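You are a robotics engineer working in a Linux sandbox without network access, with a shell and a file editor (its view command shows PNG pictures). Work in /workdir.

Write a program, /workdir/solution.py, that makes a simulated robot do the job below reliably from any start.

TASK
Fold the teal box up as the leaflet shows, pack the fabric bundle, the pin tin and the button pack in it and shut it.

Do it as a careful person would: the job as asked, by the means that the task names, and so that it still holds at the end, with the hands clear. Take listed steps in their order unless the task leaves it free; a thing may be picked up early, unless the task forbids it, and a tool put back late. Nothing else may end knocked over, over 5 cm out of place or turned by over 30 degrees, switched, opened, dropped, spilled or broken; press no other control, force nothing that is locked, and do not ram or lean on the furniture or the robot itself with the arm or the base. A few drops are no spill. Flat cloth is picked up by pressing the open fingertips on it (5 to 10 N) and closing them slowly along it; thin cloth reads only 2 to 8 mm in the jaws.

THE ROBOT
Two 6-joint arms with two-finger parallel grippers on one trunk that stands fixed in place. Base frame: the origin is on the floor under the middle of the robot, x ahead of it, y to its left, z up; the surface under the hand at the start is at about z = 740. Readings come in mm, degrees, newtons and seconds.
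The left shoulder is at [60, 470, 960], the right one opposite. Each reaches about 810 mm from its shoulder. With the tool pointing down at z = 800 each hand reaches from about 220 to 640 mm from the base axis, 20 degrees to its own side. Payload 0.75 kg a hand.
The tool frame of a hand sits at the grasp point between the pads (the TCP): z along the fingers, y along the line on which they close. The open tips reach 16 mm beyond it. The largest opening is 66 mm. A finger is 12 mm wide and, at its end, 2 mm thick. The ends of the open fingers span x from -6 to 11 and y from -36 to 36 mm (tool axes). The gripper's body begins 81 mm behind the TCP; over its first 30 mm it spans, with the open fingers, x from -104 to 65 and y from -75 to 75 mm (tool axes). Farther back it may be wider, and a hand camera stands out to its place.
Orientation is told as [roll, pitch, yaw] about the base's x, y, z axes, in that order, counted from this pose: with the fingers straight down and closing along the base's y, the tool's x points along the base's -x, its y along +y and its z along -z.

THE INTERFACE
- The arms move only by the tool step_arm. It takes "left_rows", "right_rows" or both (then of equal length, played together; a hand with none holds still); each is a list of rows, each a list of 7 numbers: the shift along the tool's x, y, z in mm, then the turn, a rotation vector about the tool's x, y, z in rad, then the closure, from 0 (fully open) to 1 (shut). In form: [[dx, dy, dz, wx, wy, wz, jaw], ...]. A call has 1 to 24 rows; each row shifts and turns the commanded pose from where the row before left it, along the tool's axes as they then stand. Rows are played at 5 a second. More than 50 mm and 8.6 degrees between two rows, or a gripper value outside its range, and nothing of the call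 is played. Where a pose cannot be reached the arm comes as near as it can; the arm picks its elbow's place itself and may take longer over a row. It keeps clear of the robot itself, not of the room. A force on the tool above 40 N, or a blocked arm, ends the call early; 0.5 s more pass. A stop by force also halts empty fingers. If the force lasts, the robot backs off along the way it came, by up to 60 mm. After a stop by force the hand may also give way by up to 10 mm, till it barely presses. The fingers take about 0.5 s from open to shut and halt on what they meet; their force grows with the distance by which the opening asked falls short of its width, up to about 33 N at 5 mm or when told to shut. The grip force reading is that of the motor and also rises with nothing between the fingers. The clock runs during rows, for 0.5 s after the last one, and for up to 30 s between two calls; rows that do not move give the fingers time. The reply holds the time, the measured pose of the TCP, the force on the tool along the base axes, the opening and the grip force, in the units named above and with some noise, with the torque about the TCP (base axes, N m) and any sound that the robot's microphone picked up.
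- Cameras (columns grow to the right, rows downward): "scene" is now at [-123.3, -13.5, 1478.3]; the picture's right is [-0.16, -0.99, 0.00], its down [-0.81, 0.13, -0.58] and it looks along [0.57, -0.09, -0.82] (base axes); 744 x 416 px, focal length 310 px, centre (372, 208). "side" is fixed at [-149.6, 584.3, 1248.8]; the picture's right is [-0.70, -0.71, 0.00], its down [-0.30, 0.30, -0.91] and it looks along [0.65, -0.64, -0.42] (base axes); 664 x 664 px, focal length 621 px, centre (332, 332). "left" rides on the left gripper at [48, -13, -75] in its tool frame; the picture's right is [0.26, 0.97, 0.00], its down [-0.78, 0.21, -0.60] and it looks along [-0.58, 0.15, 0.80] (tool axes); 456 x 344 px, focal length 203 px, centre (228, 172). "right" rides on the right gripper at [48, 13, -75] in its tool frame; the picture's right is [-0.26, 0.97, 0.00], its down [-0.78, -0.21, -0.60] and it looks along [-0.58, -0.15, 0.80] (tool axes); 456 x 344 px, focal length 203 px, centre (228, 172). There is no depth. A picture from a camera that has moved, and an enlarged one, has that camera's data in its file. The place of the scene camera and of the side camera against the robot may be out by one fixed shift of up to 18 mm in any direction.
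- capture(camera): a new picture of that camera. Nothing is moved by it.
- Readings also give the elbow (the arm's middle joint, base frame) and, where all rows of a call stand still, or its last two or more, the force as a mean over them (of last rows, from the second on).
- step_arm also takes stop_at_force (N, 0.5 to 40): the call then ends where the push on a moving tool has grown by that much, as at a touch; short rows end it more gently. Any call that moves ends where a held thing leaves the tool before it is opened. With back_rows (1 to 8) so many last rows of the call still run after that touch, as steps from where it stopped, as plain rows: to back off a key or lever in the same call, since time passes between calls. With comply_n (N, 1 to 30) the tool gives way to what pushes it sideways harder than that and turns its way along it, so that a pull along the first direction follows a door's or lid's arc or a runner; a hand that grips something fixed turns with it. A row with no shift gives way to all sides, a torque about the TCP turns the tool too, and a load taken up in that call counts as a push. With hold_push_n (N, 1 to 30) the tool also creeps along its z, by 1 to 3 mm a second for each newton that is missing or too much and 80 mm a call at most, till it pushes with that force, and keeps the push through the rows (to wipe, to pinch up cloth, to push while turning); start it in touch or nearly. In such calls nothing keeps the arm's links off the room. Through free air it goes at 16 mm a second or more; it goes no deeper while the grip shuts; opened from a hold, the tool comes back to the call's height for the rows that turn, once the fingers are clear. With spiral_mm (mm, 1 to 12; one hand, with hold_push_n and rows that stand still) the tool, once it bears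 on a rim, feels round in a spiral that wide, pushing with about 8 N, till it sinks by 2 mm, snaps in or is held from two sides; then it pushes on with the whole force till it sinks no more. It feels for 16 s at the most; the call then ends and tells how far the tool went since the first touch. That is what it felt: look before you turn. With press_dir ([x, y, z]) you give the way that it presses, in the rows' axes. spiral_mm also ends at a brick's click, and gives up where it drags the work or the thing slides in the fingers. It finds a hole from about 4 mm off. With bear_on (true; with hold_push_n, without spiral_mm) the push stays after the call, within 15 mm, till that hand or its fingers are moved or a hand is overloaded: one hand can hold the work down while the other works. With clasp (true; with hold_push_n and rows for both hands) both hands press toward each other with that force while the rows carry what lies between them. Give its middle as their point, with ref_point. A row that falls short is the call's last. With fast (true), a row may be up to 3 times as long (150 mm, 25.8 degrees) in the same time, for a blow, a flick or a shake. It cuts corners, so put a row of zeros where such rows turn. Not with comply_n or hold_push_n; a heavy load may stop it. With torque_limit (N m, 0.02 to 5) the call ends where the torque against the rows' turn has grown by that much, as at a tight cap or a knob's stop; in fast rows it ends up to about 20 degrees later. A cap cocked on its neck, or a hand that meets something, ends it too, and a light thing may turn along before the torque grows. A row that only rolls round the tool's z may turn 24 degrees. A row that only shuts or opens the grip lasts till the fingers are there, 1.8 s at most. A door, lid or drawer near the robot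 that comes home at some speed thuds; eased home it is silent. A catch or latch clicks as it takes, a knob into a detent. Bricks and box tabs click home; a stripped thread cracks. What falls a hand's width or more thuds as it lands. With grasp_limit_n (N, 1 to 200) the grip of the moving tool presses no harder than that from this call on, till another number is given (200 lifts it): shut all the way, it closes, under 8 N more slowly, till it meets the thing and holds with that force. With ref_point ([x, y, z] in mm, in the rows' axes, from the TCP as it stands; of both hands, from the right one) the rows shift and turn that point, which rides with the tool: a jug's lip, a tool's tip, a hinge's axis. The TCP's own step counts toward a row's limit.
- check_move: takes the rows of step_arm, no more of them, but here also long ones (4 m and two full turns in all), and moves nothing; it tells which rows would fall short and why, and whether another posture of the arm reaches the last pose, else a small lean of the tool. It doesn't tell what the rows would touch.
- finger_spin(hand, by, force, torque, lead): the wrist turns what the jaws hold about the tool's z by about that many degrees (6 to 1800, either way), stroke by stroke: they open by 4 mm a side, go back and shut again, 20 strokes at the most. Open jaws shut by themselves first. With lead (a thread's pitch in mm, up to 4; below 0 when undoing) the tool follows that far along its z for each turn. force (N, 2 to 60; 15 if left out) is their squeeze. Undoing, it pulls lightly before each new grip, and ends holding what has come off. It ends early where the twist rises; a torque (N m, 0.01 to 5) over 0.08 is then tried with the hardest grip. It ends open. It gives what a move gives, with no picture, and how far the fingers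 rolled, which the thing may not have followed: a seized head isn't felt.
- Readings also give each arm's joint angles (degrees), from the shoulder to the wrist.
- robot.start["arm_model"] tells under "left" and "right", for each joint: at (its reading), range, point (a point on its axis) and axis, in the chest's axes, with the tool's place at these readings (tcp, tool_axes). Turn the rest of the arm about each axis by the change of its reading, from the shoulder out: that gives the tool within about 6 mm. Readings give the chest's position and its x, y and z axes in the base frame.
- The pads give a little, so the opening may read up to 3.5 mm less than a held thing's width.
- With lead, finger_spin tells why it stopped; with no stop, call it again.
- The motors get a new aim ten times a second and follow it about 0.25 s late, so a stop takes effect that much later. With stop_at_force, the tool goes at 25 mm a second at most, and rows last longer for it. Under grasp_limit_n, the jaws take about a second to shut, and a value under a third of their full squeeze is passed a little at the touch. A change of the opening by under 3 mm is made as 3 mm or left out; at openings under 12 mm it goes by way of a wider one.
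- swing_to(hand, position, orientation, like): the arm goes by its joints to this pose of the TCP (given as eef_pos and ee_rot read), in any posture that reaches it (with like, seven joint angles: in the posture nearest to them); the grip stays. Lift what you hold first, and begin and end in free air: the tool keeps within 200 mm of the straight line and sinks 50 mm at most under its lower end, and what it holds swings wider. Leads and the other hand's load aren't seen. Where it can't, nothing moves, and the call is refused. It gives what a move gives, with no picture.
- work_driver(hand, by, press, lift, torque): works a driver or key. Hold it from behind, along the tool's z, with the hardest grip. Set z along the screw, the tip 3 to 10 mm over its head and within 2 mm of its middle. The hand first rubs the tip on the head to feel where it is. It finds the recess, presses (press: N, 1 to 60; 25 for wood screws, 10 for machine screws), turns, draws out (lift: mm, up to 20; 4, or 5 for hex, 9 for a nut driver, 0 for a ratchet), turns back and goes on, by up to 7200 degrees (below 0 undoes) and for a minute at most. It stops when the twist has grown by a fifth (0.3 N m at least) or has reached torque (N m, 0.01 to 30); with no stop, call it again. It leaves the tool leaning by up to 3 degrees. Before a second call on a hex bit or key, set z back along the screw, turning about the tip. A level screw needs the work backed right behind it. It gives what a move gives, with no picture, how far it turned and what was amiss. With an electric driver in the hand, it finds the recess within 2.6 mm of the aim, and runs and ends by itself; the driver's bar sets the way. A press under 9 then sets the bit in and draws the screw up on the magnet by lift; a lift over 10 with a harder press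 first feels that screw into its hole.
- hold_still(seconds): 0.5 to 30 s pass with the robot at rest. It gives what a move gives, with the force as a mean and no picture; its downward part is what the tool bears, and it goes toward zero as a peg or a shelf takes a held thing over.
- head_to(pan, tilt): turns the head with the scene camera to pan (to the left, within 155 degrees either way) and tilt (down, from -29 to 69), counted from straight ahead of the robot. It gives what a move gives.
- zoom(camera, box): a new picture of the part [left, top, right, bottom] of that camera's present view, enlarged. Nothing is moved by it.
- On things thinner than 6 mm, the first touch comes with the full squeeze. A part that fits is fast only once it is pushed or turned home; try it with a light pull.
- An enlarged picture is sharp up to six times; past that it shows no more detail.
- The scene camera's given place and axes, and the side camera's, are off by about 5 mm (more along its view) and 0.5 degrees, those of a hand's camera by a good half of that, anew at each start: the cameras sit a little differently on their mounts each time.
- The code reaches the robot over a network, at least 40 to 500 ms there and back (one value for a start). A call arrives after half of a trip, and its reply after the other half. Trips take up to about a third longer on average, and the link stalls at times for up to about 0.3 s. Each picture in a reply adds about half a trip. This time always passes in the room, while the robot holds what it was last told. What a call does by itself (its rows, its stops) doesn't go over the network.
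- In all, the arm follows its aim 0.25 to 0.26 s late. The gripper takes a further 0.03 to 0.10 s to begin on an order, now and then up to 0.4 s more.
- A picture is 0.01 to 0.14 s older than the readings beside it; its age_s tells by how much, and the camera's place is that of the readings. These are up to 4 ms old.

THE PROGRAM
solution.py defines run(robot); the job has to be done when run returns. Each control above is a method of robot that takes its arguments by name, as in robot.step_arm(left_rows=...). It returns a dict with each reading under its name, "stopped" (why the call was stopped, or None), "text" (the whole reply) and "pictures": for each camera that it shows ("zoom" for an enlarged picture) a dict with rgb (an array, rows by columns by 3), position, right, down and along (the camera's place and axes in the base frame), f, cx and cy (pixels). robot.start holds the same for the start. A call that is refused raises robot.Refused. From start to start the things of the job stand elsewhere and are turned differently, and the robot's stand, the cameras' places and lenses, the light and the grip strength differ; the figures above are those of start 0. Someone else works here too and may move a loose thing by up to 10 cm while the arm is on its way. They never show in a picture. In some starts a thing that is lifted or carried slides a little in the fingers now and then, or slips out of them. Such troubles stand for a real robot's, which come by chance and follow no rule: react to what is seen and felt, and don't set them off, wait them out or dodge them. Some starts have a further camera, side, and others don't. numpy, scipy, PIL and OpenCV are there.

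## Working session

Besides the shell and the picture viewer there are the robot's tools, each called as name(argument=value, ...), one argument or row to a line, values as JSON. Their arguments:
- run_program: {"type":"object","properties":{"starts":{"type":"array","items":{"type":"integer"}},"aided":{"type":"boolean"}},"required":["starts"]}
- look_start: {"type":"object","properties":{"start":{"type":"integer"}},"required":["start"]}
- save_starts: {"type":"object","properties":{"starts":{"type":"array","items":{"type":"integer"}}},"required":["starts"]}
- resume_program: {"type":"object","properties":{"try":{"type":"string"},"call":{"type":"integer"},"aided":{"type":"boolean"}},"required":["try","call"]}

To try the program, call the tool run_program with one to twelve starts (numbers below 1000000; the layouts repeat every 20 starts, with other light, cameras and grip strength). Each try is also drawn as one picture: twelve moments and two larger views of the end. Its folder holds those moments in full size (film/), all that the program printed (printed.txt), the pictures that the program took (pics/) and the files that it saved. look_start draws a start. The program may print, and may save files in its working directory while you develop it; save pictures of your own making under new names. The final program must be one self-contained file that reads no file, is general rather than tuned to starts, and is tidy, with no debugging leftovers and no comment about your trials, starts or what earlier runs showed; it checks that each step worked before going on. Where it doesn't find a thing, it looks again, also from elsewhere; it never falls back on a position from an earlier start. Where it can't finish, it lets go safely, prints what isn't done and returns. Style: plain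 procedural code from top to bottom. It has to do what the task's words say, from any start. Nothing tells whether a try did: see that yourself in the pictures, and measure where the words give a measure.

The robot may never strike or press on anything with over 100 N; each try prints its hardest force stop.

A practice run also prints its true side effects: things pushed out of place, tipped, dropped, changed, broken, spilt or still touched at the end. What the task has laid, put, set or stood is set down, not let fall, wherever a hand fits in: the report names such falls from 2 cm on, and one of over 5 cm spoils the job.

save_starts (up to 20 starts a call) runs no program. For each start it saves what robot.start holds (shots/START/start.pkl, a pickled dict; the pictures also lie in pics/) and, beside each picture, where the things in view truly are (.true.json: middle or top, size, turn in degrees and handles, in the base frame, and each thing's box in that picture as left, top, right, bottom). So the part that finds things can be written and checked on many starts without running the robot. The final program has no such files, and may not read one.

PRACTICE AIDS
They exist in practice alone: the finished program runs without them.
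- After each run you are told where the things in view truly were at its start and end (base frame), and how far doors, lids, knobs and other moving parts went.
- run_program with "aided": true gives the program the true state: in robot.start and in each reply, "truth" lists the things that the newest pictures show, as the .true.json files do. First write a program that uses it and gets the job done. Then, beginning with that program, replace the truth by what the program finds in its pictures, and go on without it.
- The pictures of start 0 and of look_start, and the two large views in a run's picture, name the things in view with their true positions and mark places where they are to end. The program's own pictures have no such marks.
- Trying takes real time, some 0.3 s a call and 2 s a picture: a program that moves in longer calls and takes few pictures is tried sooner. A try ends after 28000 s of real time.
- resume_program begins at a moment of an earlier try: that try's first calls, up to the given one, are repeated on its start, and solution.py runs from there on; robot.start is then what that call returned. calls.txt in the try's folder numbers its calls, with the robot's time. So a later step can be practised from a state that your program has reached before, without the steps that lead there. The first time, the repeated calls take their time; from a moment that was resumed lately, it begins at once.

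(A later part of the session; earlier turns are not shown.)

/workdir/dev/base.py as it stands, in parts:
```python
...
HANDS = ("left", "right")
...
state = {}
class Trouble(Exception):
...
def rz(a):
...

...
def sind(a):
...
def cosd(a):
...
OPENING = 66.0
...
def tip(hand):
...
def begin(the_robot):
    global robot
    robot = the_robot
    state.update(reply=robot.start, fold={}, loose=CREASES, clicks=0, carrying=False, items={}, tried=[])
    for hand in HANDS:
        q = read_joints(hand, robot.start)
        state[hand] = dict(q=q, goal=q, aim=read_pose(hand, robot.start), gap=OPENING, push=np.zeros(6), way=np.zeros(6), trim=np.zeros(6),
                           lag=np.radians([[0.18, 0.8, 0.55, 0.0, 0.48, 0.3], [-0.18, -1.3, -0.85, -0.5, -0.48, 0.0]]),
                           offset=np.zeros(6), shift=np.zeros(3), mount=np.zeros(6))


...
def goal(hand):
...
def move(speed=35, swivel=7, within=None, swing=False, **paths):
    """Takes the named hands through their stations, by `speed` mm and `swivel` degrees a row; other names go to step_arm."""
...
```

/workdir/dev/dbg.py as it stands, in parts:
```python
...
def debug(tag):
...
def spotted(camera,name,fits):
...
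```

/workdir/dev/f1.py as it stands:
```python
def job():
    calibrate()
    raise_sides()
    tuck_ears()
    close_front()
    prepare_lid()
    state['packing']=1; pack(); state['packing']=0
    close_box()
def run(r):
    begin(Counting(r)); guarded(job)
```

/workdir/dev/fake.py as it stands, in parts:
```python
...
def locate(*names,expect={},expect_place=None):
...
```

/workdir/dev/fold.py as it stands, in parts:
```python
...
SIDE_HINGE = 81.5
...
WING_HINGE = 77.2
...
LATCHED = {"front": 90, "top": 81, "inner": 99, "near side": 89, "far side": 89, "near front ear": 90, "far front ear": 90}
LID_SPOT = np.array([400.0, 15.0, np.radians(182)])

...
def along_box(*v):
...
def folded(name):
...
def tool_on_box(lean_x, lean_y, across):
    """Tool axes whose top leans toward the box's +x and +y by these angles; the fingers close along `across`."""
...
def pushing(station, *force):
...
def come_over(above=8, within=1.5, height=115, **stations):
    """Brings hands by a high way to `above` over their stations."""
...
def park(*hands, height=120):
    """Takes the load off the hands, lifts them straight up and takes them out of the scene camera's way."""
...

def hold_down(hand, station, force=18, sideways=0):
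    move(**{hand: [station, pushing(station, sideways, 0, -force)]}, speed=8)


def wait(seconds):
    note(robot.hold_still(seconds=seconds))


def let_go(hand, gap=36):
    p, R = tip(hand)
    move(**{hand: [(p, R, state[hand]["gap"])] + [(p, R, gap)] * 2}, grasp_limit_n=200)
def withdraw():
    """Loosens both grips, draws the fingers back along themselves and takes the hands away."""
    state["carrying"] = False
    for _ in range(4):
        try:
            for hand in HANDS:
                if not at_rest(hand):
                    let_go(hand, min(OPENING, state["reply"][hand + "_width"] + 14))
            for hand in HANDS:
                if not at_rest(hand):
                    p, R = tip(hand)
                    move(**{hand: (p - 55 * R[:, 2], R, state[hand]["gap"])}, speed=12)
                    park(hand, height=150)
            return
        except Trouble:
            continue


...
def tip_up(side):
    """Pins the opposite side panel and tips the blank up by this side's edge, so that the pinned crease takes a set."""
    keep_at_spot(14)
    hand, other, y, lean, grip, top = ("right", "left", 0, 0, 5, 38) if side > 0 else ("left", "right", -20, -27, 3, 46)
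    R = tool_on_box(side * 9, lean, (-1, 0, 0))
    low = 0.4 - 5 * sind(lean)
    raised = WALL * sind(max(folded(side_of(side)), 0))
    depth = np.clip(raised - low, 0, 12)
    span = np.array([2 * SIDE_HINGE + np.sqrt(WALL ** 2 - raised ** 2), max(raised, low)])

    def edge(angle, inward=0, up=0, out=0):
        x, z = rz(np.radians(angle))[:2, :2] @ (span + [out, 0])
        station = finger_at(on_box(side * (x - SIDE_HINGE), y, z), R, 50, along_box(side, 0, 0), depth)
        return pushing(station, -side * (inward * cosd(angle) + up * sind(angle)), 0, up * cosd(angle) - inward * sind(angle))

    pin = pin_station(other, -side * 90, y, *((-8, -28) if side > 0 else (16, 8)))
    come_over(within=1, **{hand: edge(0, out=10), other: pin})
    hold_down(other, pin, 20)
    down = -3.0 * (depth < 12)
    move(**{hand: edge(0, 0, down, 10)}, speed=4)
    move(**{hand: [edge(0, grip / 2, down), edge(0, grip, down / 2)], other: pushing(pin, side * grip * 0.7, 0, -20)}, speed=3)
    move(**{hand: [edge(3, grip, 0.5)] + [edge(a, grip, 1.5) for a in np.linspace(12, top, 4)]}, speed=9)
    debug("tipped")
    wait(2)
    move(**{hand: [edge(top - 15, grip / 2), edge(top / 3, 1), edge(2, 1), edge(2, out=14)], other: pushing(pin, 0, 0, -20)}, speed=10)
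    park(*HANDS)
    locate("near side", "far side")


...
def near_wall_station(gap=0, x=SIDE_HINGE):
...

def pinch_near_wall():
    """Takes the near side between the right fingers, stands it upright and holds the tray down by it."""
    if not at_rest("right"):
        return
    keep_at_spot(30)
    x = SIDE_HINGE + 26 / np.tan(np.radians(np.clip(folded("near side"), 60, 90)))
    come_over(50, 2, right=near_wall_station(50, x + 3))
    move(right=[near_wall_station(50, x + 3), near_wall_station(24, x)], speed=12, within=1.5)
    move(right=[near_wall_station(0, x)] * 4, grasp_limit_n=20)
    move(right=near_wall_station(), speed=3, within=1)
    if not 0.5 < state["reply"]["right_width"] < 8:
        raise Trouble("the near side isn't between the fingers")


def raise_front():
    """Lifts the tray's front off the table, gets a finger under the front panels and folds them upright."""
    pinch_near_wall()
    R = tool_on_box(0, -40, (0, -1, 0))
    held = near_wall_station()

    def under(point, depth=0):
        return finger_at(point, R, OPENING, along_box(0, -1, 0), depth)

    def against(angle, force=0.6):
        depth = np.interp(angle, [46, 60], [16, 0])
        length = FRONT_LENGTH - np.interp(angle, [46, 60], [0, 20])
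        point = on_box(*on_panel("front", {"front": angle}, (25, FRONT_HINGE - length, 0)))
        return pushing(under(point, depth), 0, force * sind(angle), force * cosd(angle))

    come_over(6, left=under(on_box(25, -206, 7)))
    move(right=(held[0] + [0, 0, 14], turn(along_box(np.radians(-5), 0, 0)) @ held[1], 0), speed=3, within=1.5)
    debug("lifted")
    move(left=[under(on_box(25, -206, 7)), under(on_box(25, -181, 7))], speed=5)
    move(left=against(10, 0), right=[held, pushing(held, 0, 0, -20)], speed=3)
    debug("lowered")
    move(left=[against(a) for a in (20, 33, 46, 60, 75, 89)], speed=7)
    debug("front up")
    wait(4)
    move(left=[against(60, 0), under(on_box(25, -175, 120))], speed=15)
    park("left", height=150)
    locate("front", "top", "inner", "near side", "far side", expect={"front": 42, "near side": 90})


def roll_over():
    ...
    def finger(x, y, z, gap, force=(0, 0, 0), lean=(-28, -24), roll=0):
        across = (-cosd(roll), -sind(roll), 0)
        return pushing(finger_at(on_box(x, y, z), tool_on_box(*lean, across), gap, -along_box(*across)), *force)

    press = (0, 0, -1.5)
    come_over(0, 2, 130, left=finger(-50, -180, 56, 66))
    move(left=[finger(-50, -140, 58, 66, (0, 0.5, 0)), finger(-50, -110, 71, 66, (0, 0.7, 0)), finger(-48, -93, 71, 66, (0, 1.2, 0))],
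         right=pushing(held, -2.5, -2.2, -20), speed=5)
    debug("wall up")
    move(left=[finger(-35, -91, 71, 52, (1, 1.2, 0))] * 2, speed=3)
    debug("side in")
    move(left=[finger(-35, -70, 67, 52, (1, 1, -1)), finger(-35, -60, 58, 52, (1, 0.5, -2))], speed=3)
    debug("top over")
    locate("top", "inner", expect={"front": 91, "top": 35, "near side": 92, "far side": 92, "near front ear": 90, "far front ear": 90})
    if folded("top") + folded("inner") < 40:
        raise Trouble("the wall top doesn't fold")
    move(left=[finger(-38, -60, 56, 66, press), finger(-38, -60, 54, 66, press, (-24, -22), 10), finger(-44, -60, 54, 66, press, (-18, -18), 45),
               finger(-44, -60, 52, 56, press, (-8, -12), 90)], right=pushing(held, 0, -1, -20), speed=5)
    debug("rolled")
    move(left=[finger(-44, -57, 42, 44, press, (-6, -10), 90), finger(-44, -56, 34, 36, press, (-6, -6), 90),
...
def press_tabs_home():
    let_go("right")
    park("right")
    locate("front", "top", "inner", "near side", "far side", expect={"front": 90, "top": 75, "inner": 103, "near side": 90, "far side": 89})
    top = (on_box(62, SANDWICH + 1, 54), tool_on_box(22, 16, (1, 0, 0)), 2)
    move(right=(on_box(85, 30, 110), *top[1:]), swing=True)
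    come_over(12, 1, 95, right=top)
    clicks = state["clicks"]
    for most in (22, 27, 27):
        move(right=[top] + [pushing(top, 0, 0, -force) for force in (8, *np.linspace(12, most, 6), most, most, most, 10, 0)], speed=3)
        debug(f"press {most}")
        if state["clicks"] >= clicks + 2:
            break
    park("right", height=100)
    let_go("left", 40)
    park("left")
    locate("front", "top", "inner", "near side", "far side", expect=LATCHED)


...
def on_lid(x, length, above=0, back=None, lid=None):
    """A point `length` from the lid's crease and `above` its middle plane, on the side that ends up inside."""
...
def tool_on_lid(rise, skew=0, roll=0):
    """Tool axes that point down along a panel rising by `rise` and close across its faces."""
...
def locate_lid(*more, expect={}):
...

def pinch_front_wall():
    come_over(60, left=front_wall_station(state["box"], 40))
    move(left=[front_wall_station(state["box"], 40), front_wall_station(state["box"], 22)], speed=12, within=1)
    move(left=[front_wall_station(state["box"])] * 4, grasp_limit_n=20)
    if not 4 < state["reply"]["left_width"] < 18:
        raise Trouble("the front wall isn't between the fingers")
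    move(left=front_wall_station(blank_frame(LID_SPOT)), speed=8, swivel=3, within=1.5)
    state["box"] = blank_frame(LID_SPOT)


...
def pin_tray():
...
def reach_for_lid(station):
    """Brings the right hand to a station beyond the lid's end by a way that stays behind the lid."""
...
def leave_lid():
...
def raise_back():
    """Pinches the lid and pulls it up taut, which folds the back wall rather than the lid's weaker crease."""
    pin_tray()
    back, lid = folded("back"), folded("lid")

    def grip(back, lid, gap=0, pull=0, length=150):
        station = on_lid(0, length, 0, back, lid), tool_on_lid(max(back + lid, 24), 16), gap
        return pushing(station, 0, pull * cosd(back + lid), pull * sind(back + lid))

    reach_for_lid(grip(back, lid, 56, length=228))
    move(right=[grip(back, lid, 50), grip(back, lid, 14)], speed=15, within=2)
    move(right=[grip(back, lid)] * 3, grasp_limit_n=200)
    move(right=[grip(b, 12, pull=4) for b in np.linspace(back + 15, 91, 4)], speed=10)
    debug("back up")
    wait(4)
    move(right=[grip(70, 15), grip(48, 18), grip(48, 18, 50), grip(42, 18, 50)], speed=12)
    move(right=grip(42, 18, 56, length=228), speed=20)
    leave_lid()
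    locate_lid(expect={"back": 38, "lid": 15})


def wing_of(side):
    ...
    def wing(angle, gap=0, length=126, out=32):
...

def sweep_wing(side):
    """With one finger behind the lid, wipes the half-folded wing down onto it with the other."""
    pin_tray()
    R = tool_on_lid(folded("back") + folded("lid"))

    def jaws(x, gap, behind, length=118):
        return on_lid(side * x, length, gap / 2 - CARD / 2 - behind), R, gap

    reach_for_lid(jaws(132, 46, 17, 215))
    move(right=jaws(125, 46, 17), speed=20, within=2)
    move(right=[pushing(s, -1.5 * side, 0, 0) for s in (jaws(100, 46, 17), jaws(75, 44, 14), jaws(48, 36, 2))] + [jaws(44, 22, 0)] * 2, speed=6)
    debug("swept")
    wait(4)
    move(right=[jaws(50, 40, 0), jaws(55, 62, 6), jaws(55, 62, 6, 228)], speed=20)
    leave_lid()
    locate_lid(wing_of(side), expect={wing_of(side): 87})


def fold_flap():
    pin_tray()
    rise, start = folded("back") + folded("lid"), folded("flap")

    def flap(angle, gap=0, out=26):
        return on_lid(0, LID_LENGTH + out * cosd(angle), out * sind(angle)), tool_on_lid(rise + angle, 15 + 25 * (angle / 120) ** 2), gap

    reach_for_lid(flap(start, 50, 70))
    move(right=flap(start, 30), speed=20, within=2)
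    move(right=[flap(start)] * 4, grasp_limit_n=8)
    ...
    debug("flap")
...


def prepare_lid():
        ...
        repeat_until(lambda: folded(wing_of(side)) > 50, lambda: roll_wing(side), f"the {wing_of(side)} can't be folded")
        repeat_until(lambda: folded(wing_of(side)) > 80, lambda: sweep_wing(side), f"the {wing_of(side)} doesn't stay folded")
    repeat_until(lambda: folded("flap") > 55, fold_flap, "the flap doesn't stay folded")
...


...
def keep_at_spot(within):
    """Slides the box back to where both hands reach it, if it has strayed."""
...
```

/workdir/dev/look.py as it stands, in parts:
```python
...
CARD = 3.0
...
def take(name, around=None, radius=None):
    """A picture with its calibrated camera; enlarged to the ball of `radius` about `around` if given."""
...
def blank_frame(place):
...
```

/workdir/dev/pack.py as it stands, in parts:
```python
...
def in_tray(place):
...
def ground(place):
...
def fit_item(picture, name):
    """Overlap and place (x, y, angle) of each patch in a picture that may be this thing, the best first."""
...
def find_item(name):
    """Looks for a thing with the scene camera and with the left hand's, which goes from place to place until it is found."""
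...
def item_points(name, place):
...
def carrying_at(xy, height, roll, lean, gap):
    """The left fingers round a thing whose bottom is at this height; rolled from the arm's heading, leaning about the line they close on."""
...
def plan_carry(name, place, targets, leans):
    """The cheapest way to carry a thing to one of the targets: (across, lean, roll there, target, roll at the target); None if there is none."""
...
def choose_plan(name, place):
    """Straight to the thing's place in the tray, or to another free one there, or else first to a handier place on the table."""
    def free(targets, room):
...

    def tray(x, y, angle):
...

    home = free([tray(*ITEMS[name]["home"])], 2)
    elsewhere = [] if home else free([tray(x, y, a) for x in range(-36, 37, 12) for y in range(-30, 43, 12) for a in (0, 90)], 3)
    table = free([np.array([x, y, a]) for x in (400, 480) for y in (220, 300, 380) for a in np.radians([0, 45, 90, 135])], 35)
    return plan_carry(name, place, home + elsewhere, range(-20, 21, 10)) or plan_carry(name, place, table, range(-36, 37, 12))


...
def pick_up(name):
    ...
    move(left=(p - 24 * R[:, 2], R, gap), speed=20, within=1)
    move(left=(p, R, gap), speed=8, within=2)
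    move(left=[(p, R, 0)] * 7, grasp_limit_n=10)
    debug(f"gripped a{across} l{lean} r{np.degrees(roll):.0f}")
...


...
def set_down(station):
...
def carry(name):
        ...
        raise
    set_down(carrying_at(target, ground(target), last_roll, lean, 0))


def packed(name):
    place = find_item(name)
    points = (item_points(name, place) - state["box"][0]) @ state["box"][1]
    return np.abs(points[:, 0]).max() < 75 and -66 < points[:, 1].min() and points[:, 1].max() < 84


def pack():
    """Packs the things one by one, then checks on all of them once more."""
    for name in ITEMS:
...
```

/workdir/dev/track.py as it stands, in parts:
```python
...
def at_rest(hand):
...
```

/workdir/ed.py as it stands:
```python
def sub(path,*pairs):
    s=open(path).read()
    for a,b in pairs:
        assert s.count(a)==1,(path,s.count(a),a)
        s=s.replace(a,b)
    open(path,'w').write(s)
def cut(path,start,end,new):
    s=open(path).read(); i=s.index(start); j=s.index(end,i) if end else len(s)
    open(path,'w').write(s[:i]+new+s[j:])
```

View /tmp/m.png

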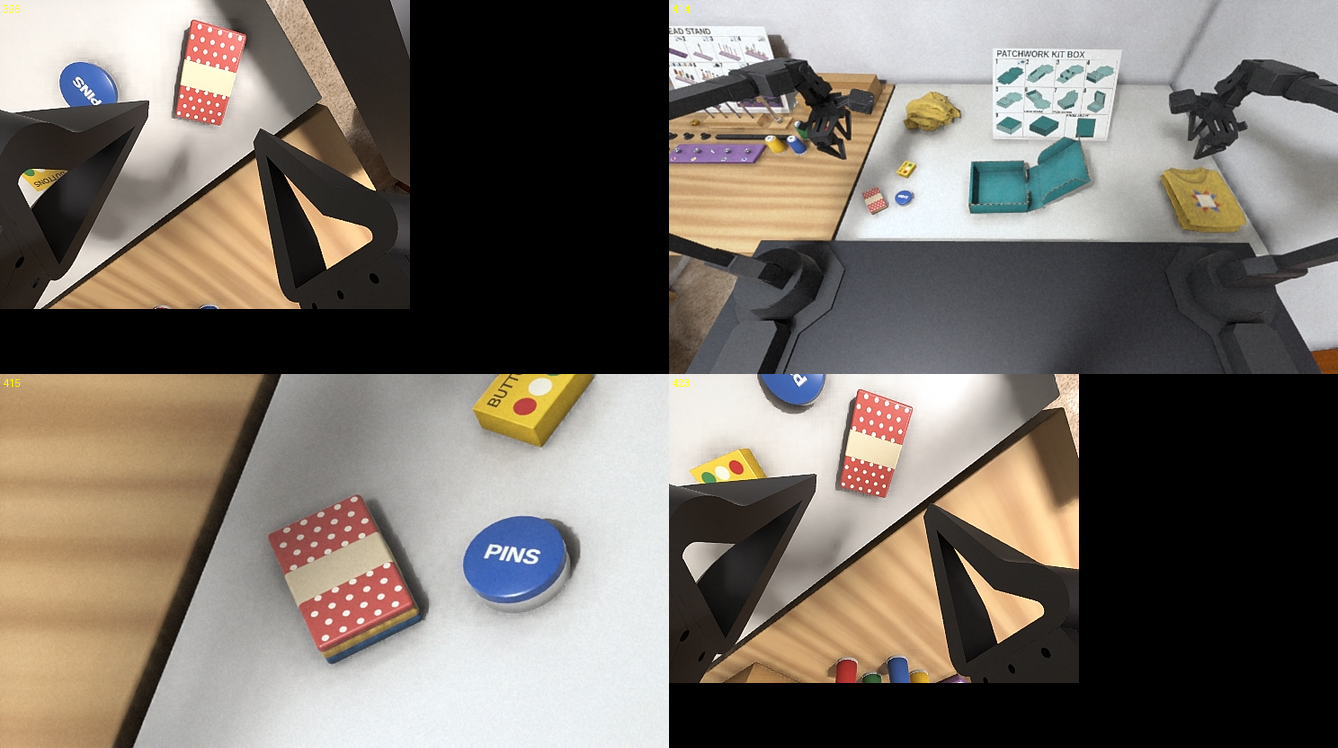

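```bash
cd /workdir && python3 pic.py 058 36 2 0.8 432 459 && cp /tmp/m.png /tmp/a.png && python3 pic.py 058 34 2 0.8 499 522 && cp /tmp/m.png /tmp/b.png && python3 -c "
from PIL import Image
a=Image.open('/tmp/a.png');b=Image.open('/tmp/b.png')
m=Image.new('RGB',(max(a.width,b.width),a.height+b.height));m.paste(a,(0,0));m.paste(b,(0,a.height));m.save('/tmp/m.png')"
```

```text
127 127
128 128
```

View /tmp/m.png

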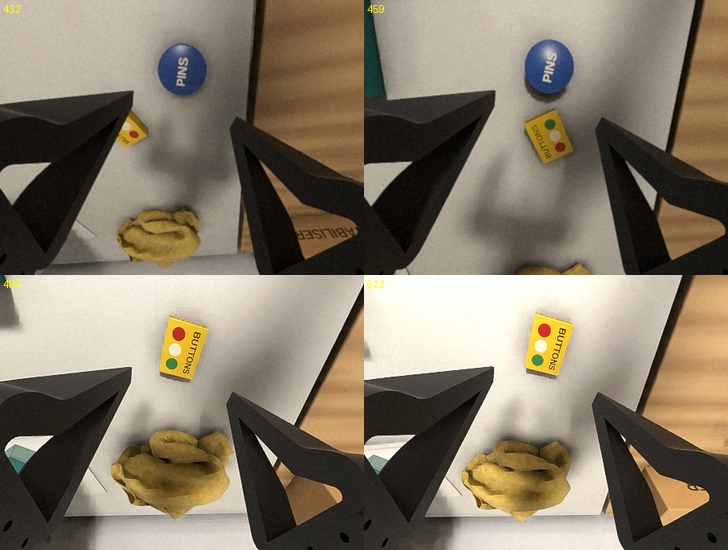

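```bash
cd /workdir && for s in 25 33 23 30 37 22; do echo == $s; grep -hE "tipped|MISHAP|stopped|side:" runs/059_start$s/log.txt | cut -c1-260; done
```

```text
== 25
[79]   tipped: box [411, -23, 742] y-166 t0 RS=12 | l p=[-90  -4   6] e=[ 0 -4  1] F=[-17  15  22] w=7.8 | r p=[ 37  20 139] e=[-25  20   3] F=[11  9 -1] w=49.8
[99]   tipped: box [423, -18, 787] y-165 t34 RS=48 LS=34 FW=2 BW=11 | l p=[-89  -3   6] e=[ 1 -3  1] F=[-4 -5 26] w=6.8 | r p=[ 34  14 135] e=[-20  14   1] F=[14  8 -2] w=50.5
[118]   side: box [410, -23, 741] y-165 t0 RS=25 LS=136 LFE=-2 LBE=-2 | l p=[-42 -18  33] e=[-5  3 10] F=[-8  8  6] w=29.6 | r p=[51 -3  6] e=[1 2 1] F=[ 3 -1 21] w=5.9
[126] fold_side: at [411 -23] y195 err [ 1.4  0.1 -0.3] t0 ag 0.98 RS=25/nan LS=80/nan ; 
[137]   side: box [409, -21, 741] y-165 t0 RS=143 LS=80 RFE=-16 RBE=-16 | l p=[-36 -32   6] e=[-1 -2  1] F=[-4  5 18] w=7.8 | r p=[41  7 27] e=[ 4 -4  4] F=[21 13 14] w=31.5
[145] fold_side: at [411 -20] y195 err [ 1.9  0.6 -0.3] t0 ag 0.96 RS=85/nan LS=81/nan ; RBE=-9
[234]   stopped: stopped in row 4 (left hand): the held thing left the tool; the commanded pose is now the 
[235]   stopped: stopped in row 1 (left hand): the held thing left the tool; the commanded pose is now the 
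[396]   stopped: stopped in row 18 (right hand): the held thing left the tool; the commanded pose is now th
== 33
[77]   tipped: box [406, -22, 742] y-165 t0 RS=11 | l p=[-90  -3   4] e=[ 0 -3  0] F=[-14  13  23] w=7.4 | r p=[ 36  21 142] e=[-26  21   6] F=[ 9 10 -2] w=48.8
[95]   tipped: box [421, -17, 789] y-164 t36 RS=42 LS=36 FW=3 BW=11 | l p=[-91  -3   5] e=[-1 -3  0] F=[-12   7  23] w=7.6 | r p=[ 34  18 134] e=[-20  18   0] F=[15  8 -1] w=49.3
[114]   side: box [407, -23, 741] y-164 t0 RS=22 LS=132 | l p=[-41 -18  34] e=[-4  3 11] F=[-6  5  7] w=29.9 | r p=[53 -4  6] e=[3 1 1] F=[-1 -3 19] w=6.8
[122] fold_side: at [406 -24] y196 err [ 0.4 -1.4 -0.2] t0 ag 0.98 RS=25/nan LS=77/nan ; 
[133]   side: box [406, -22, 741] y-164 t0 RS=142 LS=78 RFE=-13 RBE=-13 | l p=[-35 -32   5] e=[ 0 -2  1] F=[-7 10 17] w=5.0 | r p=[41  8 27] e=[ 3 -2  4] F=[18 10 15] w=30.8
[141] fold_side: at [406 -23] y196 err [ 0.4 -0.9 -0.2] t0 ag 0.96 RS=85/nan LS=78/nan ; RBE=-7
[336]   stopped: stopped in row 18 (right hand): the held thing left the tool; the commanded pose is now th
== 23
[77]   tipped: box [403, -30, 742] y-164 t0 RS=9 | l p=[-90  -2   7] e=[ 0 -2  3] F=[-12   8  27] w=6.1 | r p=[ 40  18 138] e=[-22  18   2] F=[10  8 -1] w=49.3
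[97]   tipped: box [415, -26, 785] y-163 t32 RS=47 LS=32 FW=2 BW=10 | l p=[-90  -3   8] e=[ 0 -3  3] F=[-9  0 28] w=7.0 | r p=[ 39  16 133] e=[-18  16  -1] F=[15  7 -1] w=49.9
[116]   side: box [403, -30, 741] y-164 t0 RS=22 LS=136 LFE=-4 LBE=-4 | l p=[-44 -18  32] e=[-7  3 10] F=[-9  9  6] w=29.9 | r p=[49 -4  6] e=[-1  1  2] F=[ 4 -1 18] w=5.2
[124] fold_side: at [404 -30] y196 err [1.2 0.1 0.5] t0 ag 0.98 RS=24/nan LS=80/nan ; 
[135]   side: box [402, -29, 741] y-164 t0 RS=142 LS=81 RFE=-14 RBE=-14 | l p=[-36 -30   7] e=[-1  0  3] F=[-4  3 18] w=5.2 | r p=[41  8 28] e=[ 4 -3  5] F=[20  9 14] w=31.3
[143] fold_side: at [404 -28] y196 err [ 2.2  0.6 -0.5] t0 ag 0.96 RS=84/nan LS=81/nan ; RBE=-8
[332]   stopped: stopped in row 18 (right hand): the held thing left the tool; the commanded pose is now th
[365]   stopped: stopped in row 18 (right hand): the held thing left the tool; the commanded pose is now th
[366]   stopped: stopped in row 1 (right hand): the held thing left the tool; the commanded pose is now the
== 30
[87]   tipped: box [418, -16, 787] y-165 t34 RS=41 LS=34 FW=4 BW=10 | l p=[-91  -1   5] e=[-1 -1  1] F=[-16  14  22] w=6.2 | r p=[ 41  16 139] e=[-21  16   3] F=[13  8 -1] w=50.8
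[106]   side: box [406, -20, 741] y-166 t0 RS=20 LS=136 LFE=-3 LBE=-3 | l p=[-44 -19  29] e=[-7  2  7] F=[-7  6  6] w=30.7 | r p=[51 -4  6] e=[1 1 2] F=[ 3 -3 20] w=5.3
[114] fold_side: at [406 -20] y194 err [1.4 0.7 0.4] t0 ag 0.98 RS=22/nan LS=80/nan ; 
[125]   side: box [406, -19, 741] y-165 t0 RS=141 LS=80 RFE=-10 RBE=-10 | l p=[-35 -31   5] e=[ 0 -1  1] F=[-2  1 18] w=7.1 | r p=[38  7 29] e=[ 1 -3  6] F=[18 11 12] w=31.6
[133] fold_side: at [408 -18] y195 err [ 2.1  1.2 -0.4] t0 ag 0.96 RS=82/nan LS=82/nan ; RBE=-5
== 37
[87]   tipped: box [403, -27, 742] y-163 t0 RS=11 | l p=[-90  -2   7] e=[ 0 -2  2] F=[-5 -3 26] w=8.0 | r p=[ 38  19 139] e=[-24  19   3] F=[ 9  8 -1] w=50.2
[107]   tipped: box [417, -22, 789] y-163 t35 RS=42 LS=35 FW=3 BW=11 | l p=[-90  -1   7] e=[ 0 -1  2] F=[-18  16  25] w=9.0 | r p=[ 36  15 135] e=[-19  15   1] F=[12  7 -2] w=50.8
[126]   side: box [403, -25, 741] y-163 t0 RS=23 LS=136 LFE=-3 LBE=-3 | l p=[-41 -18  33] e=[-4  3 11] F=[-7  6  7] w=30.2 | r p=[53 -5  6] e=[3 0 1] F=[ 1 -1 23] w=5.5
[134] fold_side: at [402 -25] y197 err [0.1 0.5 0. ] t0 ag 0.97 RS=22/nan LS=81/nan ; 
[145]   side: box [402, -25, 741] y-163 t0 RS=142 LS=80 RFE=-15 RBE=-15 | l p=[-39 -31   7] e=[-4 -1  2] F=[-2  4 17] w=6.0 | r p=[40  7 28] e=[ 3 -4  5] F=[17  9 15] w=31.8
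[153] fold_side: at [402 -24] y197 err [-0.4  0.   0.2] t0 ag 0.96 RS=85/nan LS=80/nan ; RBE=-10
[421]   stopped: stopped in row 18 (right hand): the held thing left the tool; the commanded pose is now th
== 22
[76]   stopped: stopped in row 5 (left hand): the force on the tool passed its limit at 40 N (the readings
[77]   MISHAP stopped in row 5 (left hand): the force on the tool passed its limit at 40 N (the r: box [405, -28, 742] y-163 t0  | l p=[-90  -2   6] e=[0 0 0] F=[  9 -14   2] w=7.0 | r p=[106   4   5] e=[0 0 0] F=[3 3 0] w=49.3
[102]   tipped: box [415, -25, 784] y-162 t31 RS=46 LS=31 FW=4 BW=10 | l p=[-91  -2   5] e=[-1 -2  1] F=[-9 -1 19] w=7.0 | r p=[ 45  15 136] e=[-16  15   0] F=[16  7 -1] w=49.7
[120]   side: box [406, -29, 741] y-162 t0 RS=22 LS=135 LFE=-2 LBE=-2 | l p=[-40 -15  35] e=[-3  6 13] F=[-6  4  9] w=30.1 | r p=[49 -6  6] e=[-1 -1  2] F=[ 6  0 19] w=5.2
[127] fold_side: at [407 -28] y198 err [0.9 0.7 0.2] t0 ag 0.98 RS=24/nan LS=79/nan ; 
[138]   side: box [405, -28, 741] y-162 t0 RS=142 LS=80 RFE=-14 RBE=-14 | l p=[-35 -30   5] e=[0 0 1] F=[-5  4 16] w=6.6 | r p=[42  9 26] e=[ 5 -2  4] F=[20  9 15] w=31.1
[146] fold_side: at [407 -28] y198 err [1.9 1.2 0.2] t0 ag 0.96 RS=85/nan LS=79/nan ; RBE=-7
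[239]   MISHAP the wall top doesn't fold: box [414, -41, 741] y-166 t0 RS=89 LS=91 RFE=90 LFE=90 RBE=83 LBE=81 FW=91 WT=25 IW=11 | l p=[-57 -72  65] e=[-6  2 17] F=[  9 -26  18] w=50.8 | r p=[81 29 28] e=[-3  9  0] F=[-4  2 18] w=2.8
[283]   MISHAP the left hand can't reach [483.  18. 783.]: box [425, -47, 741] y-170 t0 RS=89 LS=91 RFE=90 LFE=90 RBE=83 LBE=81 FW=90 WT=35 IW=11 | l p=[-53 -67  63] e=[-4  3 15] F=[ 13 -23  15] w=51.1 | r p=[82 32 24] e=[-5  9 -4] F=[ 0  1 19] w=2.8
[331]   MISHAP the left hand can't reach [486.  17. 783.]: box [427, -48, 741] y-170 t0 RS=89 LS=82 RFE=98 LFE=96 RBE=83 LBE=81 FW=91 WT=44 IW=10 | l p=[-54 -65  58] e=[ 0  2 11] F=[ 14 -23  12] w=51.8 | r p=[81 29 25] e=[-1  6 -3] F=[ 3  4 21] w=2.4
[376]   MISHAP the left hand can't reach [477.  25. 788.]: box [428, -41, 744] y-169 t2 RS=92 LS=92 RFE=90 LFE=90 RBE=83 LBE=81 FW=88 WT=24 | l p=[-55 -80  69] e=[3 7 8] F=[-7  1 -4] w=52.1 | r p=[81 31 27] e=[-1  2 -1] F=[12  5 23] w=2.1
```

```bash
cd /workdir && cat dev/fake.py; cat dev/tp.py | head -40; cat sumlog.py lg.py
```

```text
"""python3 dev/fake.py [-v] [dx dy dyaw]: dry run of the steps with perfect tracking; prints reach/singularity/clearance per move"""
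import numpy as np, sys, traceback, pickle, glob
from scipy.spatial import cKDTree
G={'__name__':'x'}; exec(open('/workdir/solution.py').read(),G); st=G['state']
def grid(*r): return np.stack(np.meshgrid(*[np.linspace(a,b,max(2,int(abs(b-a)/8)+1)) for a,b in r]),-1).reshape(-1,3)
BODY=np.vstack([grid((-32,28),(-75,75),(-97,-125)),grid((-110,-62),(-22,22),(-105,-150)),grid((-62,-30),(-12,12),(-110,-130)),grid((-30,30),(-32,32),(-125,-235)),grid((40,62),(-22,22),(-85,-110))])
def cloud(h,q,gap):
    p,R=G['tip_pose'](h,q); pts=[BODY]
    for s in np.arange(0,98,6):
        w=min(5+.37*s,29); a=gap/2+.07*s; b=gap/2+min(2+.45*s,29)
        for sg in(1,-1): pts.append(grid((-w,w),(sg*a,sg*b),(-s,-s)))
    P=p+np.vstack(pts)@R.T
    e,w,_,_=G['chain'](h,q); F=e+np.linspace(0,1,12)[:,None]*(w-e)
    return np.vstack([P]+[F+d*30 for d in np.r_[np.eye(3),-np.eye(3)]])
def boxcloud():
    import cv2; out=[]
    for n,(_,_,_,c) in G['PANELS'].items():
        c=np.array(c,np.float32); g=grid((c[:,0].min(),c[:,0].max()),(c[:,1].min(),c[:,1].max()),(1.5,1.5))
        g=g[[cv2.pointPolygonTest(c,(float(x),float(y)),True)>-1 for x,y,_ in g]]
        out.append(G['on_panel'](n,st['fold'],g)@st['box'][1].T+st['box'][0])
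    return cKDTree(np.vstack(out))
n=[0,0]; SW=[False]
lj=G['lay_out_by_joints']
def lj2(*a): SW[0]=True; return lj(*a)
G['lay_out_by_joints']=lj2
def play(tracks,**o):
    L=len(next(iter(tracks.values()))); m={h:[999,0,9999,0,999,999] for h in tracks}; dm=999; bc=boxcloud() if SW[0] else None; SW[0]=False
    for k in range(L):
        for h,t in tracks.items():
            q,gap,push=t[k]; dq=np.degrees(np.abs(q-st[h]['goal']).max()); st[h].update(goal=q,q=q,gap=gap,push=push)
            p,R=G['tip_pose'](h,q); a=m[h]; a[0]=min(a[0],abs(np.degrees(q[4]))); a[1]=max(a[1],G['wrist_reach'](h,p,R)); a[3]=max(a[3],dq)
        if k%3==0 or k==L-1 or bc:
            C={h:cloud(h,st[h]['q'],st[h]['gap']) for h in G['HANDS']}
            dm=min(dm,cKDTree(C['left']).query(C['right'][::2])[0].min())
            for h in tracks:
                c=C[h]; m[h][2]=min(m[h][2],np.maximum(c[:,0]-180,c[:,2]-830).min()); m[h][4]=min(m[h][4],c[:len(BODY),2].min()-740)
                if bc: m[h][5]=min(m[h][5],bc.query(c)[0].min())
    n[0]+=1+(L-1)//24; n[1]+=L*.2+.8
    f=[x for x in traceback.extract_stack() if x.filename=='<string>' and x.name not in('move','settle','<lambda>')]
    bad=dm<25 or any(a[0]<14 or a[1]>585 or a[2]<15 or a[3]>17 or a[4]<24 or a[5]<18 for a in m.values())
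    if bad or '-v' in sys.argv: print('!' if bad else ' ',*[f'{x.name}:{x.lineno}' for x in f[-2:]],f'n{L} apart{dm:.0f}',*[f"| {h[0]} q4>{a[0]:.0f} reach{a[1]:.0f} plat{a[2]:.0f} dq{a[3]:.0f} body{a[4]:.0f} box{a[5]:.0f} q={np.degrees(st[h]['q']).round().astype(int)}" for h,a in m.items()])
class Rb:
    start={}; Refused=Exception
    def __getattr__(s,k): return lambda **kw: st['reply']
def locate(*names,expect={},expect_place=None):
    st['fold'].update(expect); who=sys._getframe(1).f_code.co_name
    if who=='tip_up': st['fold'].update({'far side':9} if not st['fold'].get('far side') else {'far side':33,'near side':10})
    if who=='press_tabs_home': st['clicks']=2
    if who=='roll_over': st['fold']['top']=62
    if who in('roll_wing','sweep_wing'): st['fold'].update(back=30,lid=24)
    if expect_place is not None: st['box']=G['blank_frame'](expect_place)
a=[float(x) for x in sys.argv[1:] if x!='-v']+[0,0,0]
def calibrate():
    st.update(pickle.load(open(glob.glob('/workdir/runs/020_start7/ck77.pkl')[0],'rb')))
    for h in G['HANDS']: st[h]['push']=np.zeros(6); st[h].update(offset=np.zeros(6),shift=np.zeros(3)); st[h]['goal']=st[h]['q']=G['posture'](h,*G['rest_station'](h)[:2])
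    st.update(clicks=0,carrying=False); st['reply']=dict(st['reply'],left_width=9,right_width=3,heard='click'); st['box']=G['blank_frame'](G['SPOT']+[a[0],a[1],np.radians(a[2])])
G.update(pack=lambda:None,play=play,FAKE=True,locate=locate,calibrate=calibrate,robot=Rb())
for k in('debug','checkpoint','learn_friction','note','take','log','print'): G[k]=lambda *a,**k:None
if 'fake_hook' in G: G['fake_hook']()
G['job'](); print('calls, seconds',n)
import sys,pickle,time,json,glob,numpy as np,cv2
G={'__name__':'x'}; exec(''.join(open(f'/workdir/dev/{p}.py').read() for p in('base','look','track','fold','pack')),G)
np.set_printoptions(precision=0,suppress=True,linewidth=200); st=G['state']
st['box']=G['blank_frame'](G['LID_SPOT']+[0,10,0]); st['tried']=[]; st['left']=dict(offset=np.zeros(6),shift=np.zeros(3))
for s in range(20):
    T={}
    for f in glob.glob(f'shots/{s}/pics/*.true.json'): T.update({t['name']:t for t in json.load(open(f))['things']})
    st['items']={n:np.r_[T[n]['centre'][:2],np.radians(T[n]['yaw'])] for n in G['ITEMS'] if n in T}; o=[]; t0=time.time()
    for n in list(st['items']):
        o.append('|')
        for k in range(3):
            pl=G['choose_plan'](n,st['items'][n])
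            if not pl: o.append('NONE'); break
            a,l,r,t,r2=pl; c=[G['best_grip'](n,p,a,l,g)[0] for p,g in((st['items'][n],12),(t,6))]
            o.append(f"a{a} l{l} r{np.degrees(r):.0f}>{np.degrees(r2):.0f} c{c[0]:.0f},{c[1]:.0f}"+('' if G['in_tray'](t) else f' via {t[:2]};')); st['items'][n]=t
            if G['in_tray'](t): break
    print(s,*o,f'{time.time()-t0:.1f}s')
import sys,re,glob,itertools
for f in sorted(glob.glob(f'runs/{sys.argv[1]}_start*/log.txt')):
    L=open(f).read().split('\n'); tags=[]
    for l in L:
        m=re.match(r'\[(\d+)\] +([^:]*):?(.*)',l)
        if not m: continue
        t=m[2]
        if t.startswith('MISHAP') or t.startswith('FAILED'): tags.append(f'!!{m[1]} '+l[l.index(t):][:70]+'!!')
        elif t=='stopped': tags.append('(left tool)' if 'left the tool' in l else '(STOP)')
        elif t=='heard': tags.append('<'+m[3].strip()[:30]+'>')
        elif t in('tipped','side','fold_ears','front up','top over','hooked','back up','swept','flap','cradled','pressed','set','repeat_until') or t.startswith(('squeezed','press ','gripped')): tags.append(t.split(' a')[0])
    ag=[float(x) for x in re.findall(r' ag (\S+)',' '.join(L))]
    print(f.split('/')[1],f'minag {min(ag or [0]):.2f}',' '.join(k+(f'*{n}' if (n:=len(list(g)))>1 else '') for k,g in itertools.groupby(tags)))
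import sys,re,glob
# lg.py run start from [to] : compact log
r,s=sys.argv[1:3]; a=int(sys.argv[3]) if len(sys.argv)>3 else 0; b=int(sys.argv[4]) if len(sys.argv)>4 else 9999
for l in open(glob.glob(f'runs/{r}_start{s}/log.txt')[0]):
    m=re.match(r'\[(\d+)\]',l)
    if not m or not a<=int(m[1])<=b: continue
    l=re.sub(r' (RFE|LFE)=(89|90|91)\b','',l); l=re.sub(r' \w+=-?\d+/nan','',l) if '-n' in sys.argv else l.replace('/nan','')
    l=re.sub(r'\[ +','[',l); l=re.sub(r' +',' ',l).replace(': the force on the tool passed its limit at','').replace(' (the readings','').replace('stopped in ','')
    print(l.strip()[:215])
```

```bash
cd /workdir && cp -r dev bak/dev059 && cat > /tmp/e1.py <<'EOF'
from ed import sub, cut
F='dev/fold.py'
sub(F,
('''def hold_down(hand, station, force=18, sideways=0):
    move(**{hand: [station, pushing(station, sideways, 0, -force)]}, speed=8)
''','''def hold_down(hand, station, force=18, sideways=0):
    """Presses the box onto the table, less hard if the arm stops for the force; returns the force."""
    state["holder"] = hand
    try:
        move(**{hand: [station, pushing(station, sideways, 0, -force)]}, speed=8)
    except Trouble:
        force *= 0.8
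        move(**{hand: [station, pushing(station, sideways, 0, -force)]}, speed=8)
    return force
'''),
('''    """Loosens both grips, draws the fingers back along themselves and takes the hands away."""
    state["carrying"] = False
    for _ in range(4):
        try:
            for hand in HANDS:
                if not at_rest(hand):
                    let_go(hand, min(OPENING, state["reply"][hand + "_width"] + 14))
            for hand in HANDS:
                if not at_rest(hand):
                    p, R = tip(hand)
''','''    """Loosens each grip, draws the fingers back along themselves and takes the hand away; the one that holds the box goes last."""
    state["carrying"] = False
    for _ in range(4):
        try:
            for hand in sorted(HANDS, key=lambda hand: hand == state["holder"]):
                if not at_rest(hand):
                    let_go(hand, min(OPENING, state["reply"][hand + "_width"] + 14))
                    p, R = tip(hand)
'''),
('''    hold_down(other, pin, 20)
    down =''','''    force = hold_down(other, pin, 20)
    down ='''),
('other: pushing(pin, side * grip * 0.7, 0, -20)}','other: pushing(pin, side * grip * 0.7, 0, -force)}'),
('other: pushing(pin, 0, 0, -20)}, speed=10)','other: pushing(pin, 0, 0, -force)}, speed=10)'),
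('LID_SPOT = np','FRONT_SPOT = np.array([400.0, 5.0, np.radians(195)])\nLID_SPOT = np'),
('''    pinch_near_wall()
    R = tool_on_box(0, -40, (0, -1, 0))
    held = near_wall_station()
''','''    held = hold_tray()
    R = tool_on_box(0, -40, (0, -1, 0))
'''),
('''    pinch_near_wall()
    held = tip("right")[0] * [1, 1, 0] + goal("right")[0] * [0, 0, 1], *goal("right")[1:3]
    move(right=pushing(held, 0, 0, -20))
''','''    held = hold_tray()
'''),
('''    move(left=[finger(-35, -91, 71, 52, (1, 1.2, 0))] * 2, speed=3)''','''    move(left=[finger(-23, -91, 70, 64, (1, 1.2, 0))] * 2, speed=4)'''),
('''[finger(-35, -70, 67, 52, (1, 1, -1)), finger(-35, -60, 58, 52, (1, 0.5, -2))]''','''[finger(-23, -70, 66, 64, (1, 1, -1)), finger(-23, -60, 58, 64, (1, 0.5, -2))]'''),
('''    let_go("right")
    park("right")
    locate("front", "top", "inner", "near side", "far side", expect={"front": 90, "top": 75''','''    state["holder"] = "left"
    let_go("right")
    park("right")
    locate("front", "top", "inner", "near side", "far side", expect={"front": 90, "top": 75'''),
('''def pinch_front_wall():
''','''def pinch_front_wall():
    state["holder"] = "left"
'''),
('''    back, lid = folded("back"), folded("lid")
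    R = tool_on_box(0, -45, (0, -1, 0))
''','''    state["holder"] = "left"
    back, lid = folded("back"), folded("lid")
    R = tool_on_box(0, -45, (0, -1, 0))
'''),
('> 80, lambda: sweep_wing(side), f"the {wing_of(side)} doesn\'t stay folded")','> 85, lambda: close_wing(side), f"the {wing_of(side)} doesn\'t stay folded", 4)'),
)
cut(F,'def pinch_near_wall','def raise_front','''def pinch_near_wall():
    keep_at_spot(90)
    x = SIDE_HINGE + 26 / np.tan(np.radians(np.clip(folded("near side"), 60, 90)))
    come_over(50, 2, right=near_wall_station(50, x + 3))
    move(right=[near_wall_station(50, x + 3), near_wall_station(24, x)], speed=12, within=1.5)
    move(right=[near_wall_station(0, x)] * 4, grasp_limit_n=20)
    move(right=near_wall_station(), speed=3, within=1)
    if not 0.5 < state["reply"]["right_width"] < 8:
        raise Trouble("the near side isn't between the fingers")


def hold_tray():
    """Slides the tray by its near side to where the front is folded and holds it down there; returns the right hand's station.

    The slide ends toward the front, so that the joints' friction helps to bear the left hand's push."""
    if at_rest("right"):
        pinch_near_wall()
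    state["box"] = blank_frame(FRONT_SPOT)
    held = near_wall_station()
    move(right=[goal("right")[:3], (held[0] + along_box(0, 10, 0), *held[1:]), held], speed=5, swivel=3)
    hold_down("right", held, 20)
    locate("near side", expect={"near side": 90})
    return held


''')
cut(F,'def sweep_wing','def fold_flap','''def close_wing(side):
    """Shuts the half-folded wing onto the lid like a book, with one finger behind the lid and one on the wing."""
    pin_tray()
    rise, start = folded("back") + folded("lid"), folded(wing_of(side))

    def jaws(rear, roll, gap, length=120):
        out, above = rear + rz(np.radians(-roll))[:2, :2] @ [5, gap / 2]
        return on_lid(side * (WING_HINGE + out), length, above), tool_on_lid(rise, side * 25, side * roll), gap

    def book(angle, gap=0):
        roll = min(50, 90 - angle / 2)
        out, above = rz(np.radians(angle))[:2, :2] @ [30, -CARD / 2]
        width = (above + CARD / 2) / cosd(roll)
        return jaws((out - width * sind(roll), 10 - CARD / 2), roll, max(gap, width))

    reach_for_lid(jaws((-29, -17), 60, OPENING, 225))
    move(right=jaws((-29, -17), 60, OPENING), speed=20, within=2)
    debug("round wing")
    move(right=[book(start, OPENING)] + [book(angle) for angle in np.linspace(start, 160, 6)], speed=5, swivel=4)
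    debug("swept")
    wait(4)
    move(right=[book(130, 40), book(100, OPENING), jaws((-29, -17), 60, OPENING), jaws((-29, -17), 60, OPENING, 225)], speed=15)
    leave_lid()
    locate_lid(wing_of(side), expect={wing_of(side): 94})


''')
sub('dev/base.py',('carrying=False, items={}, tried=[])','holder=None, carrying=False, items={}, tried=[], set_down=set())'))
P='dev/pack.py'
sub(P,
('''    elsewhere = [] if home else free([tray(x, y, a) for x in range(-36, 37, 12) for y in range(-30, 43, 12) for a in (0, 90)], 3)
    table = free([np.array([x, y, a]) for x in (400, 480) for y in (220, 300, 380) for a in np.radians([0, 45, 90, 135])], 35)
    return plan_carry(name, place, home + elsewhere, range(-20, 21, 10)) or plan_carry(name, place, table, range(-36, 37, 12))
''','''    targets = home or free([tray(x, y, a) for x in range(-42, 43, 6) for y in range(-36, 49, 6) for a in (0, 90)], 3)
    table = free([np.array([x, y, a]) for x in (400, 480) for y in (220, 300, 380) for a in np.radians([0, 45, 90, 135])], 35)
    return plan_carry(name, place, targets, range(-20, 21, 10)) or plan_carry(name, place, table if targets else [], range(-36, 37, 12))
'''),
('''    move(left=(p, R, gap), speed=8, within=2)
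''','''    spotted("low", name, fit_item(take("left"), name))
    move(left=(p, R, gap), speed=8, within=2)
'''),
('''    set_down(carrying_at(target, ground(target), last_roll, lean, 0))
''','''    set_down(carrying_at(target, ground(target), last_roll, lean, 0))
    state["set_down"].add((name, in_tray(target)))
'''),
('''def packed(name):
    place = find_item(name)
    points = (item_points(name, place) - state["box"][0]) @ state["box"][1]
    return np.abs(points[:, 0]).max() < 75 and -66 < points[:, 1].min() and points[:, 1].max() < 84
''','''def packed(name):
    """A thing that has merely fallen into the tray is still to be set in its place, if the fingers get round it."""
    place = find_item(name)
    x, y, _ = ((item_points(name, place) - state["box"][0]) @ state["box"][1]).T
    if np.abs(x).max() > 75 or y.min() < -66 or y.max() > 84:
        return False
    return (name, True) in state["set_down"] or [grip[0] for grip in state["tried"]].count(name) > 3 or choose_plan(name, place) is None
'''))
EOF
python3 /tmp/e1.py && sed -i "s/'roll_wing','sweep_wing'/'roll_wing','close_wing'/" dev/fake.py && python3 mk.py dev/f1.py && python3 dev/fake.py; python3 dev/fake.py -v | grep -E "close_wing|hold_tray|roll_over|raise_front"
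```

```text
Traceback (most recent call last):
  File "/workdir/dev/fake.py", line 60, in <module>
    G['job'](); print('calls, seconds',n)
    ~~~~~~~~^^
  File "<string>", line 1862, in job
  File "<string>", line 1069, in raise_sides
  File "<string>", line 994, in repeat_until
  File "<string>", line 1069, in <lambda>
  File "<string>", line 910, in folded
KeyError: 'fold'
Traceback (most recent call last):
  File "/workdir/dev/fake.py", line 60, in <module>
    G['job'](); print('calls, seconds',n)
    ~~~~~~~~^^
  File "<string>", line 1862, in job
  File "<string>", line 1069, in raise_sides
  File "<string>", line 994, in repeat_until
  File "<string>", line 1069, in <lambda>
  File "<string>", line 910, in folded
KeyError: 'fold'
```

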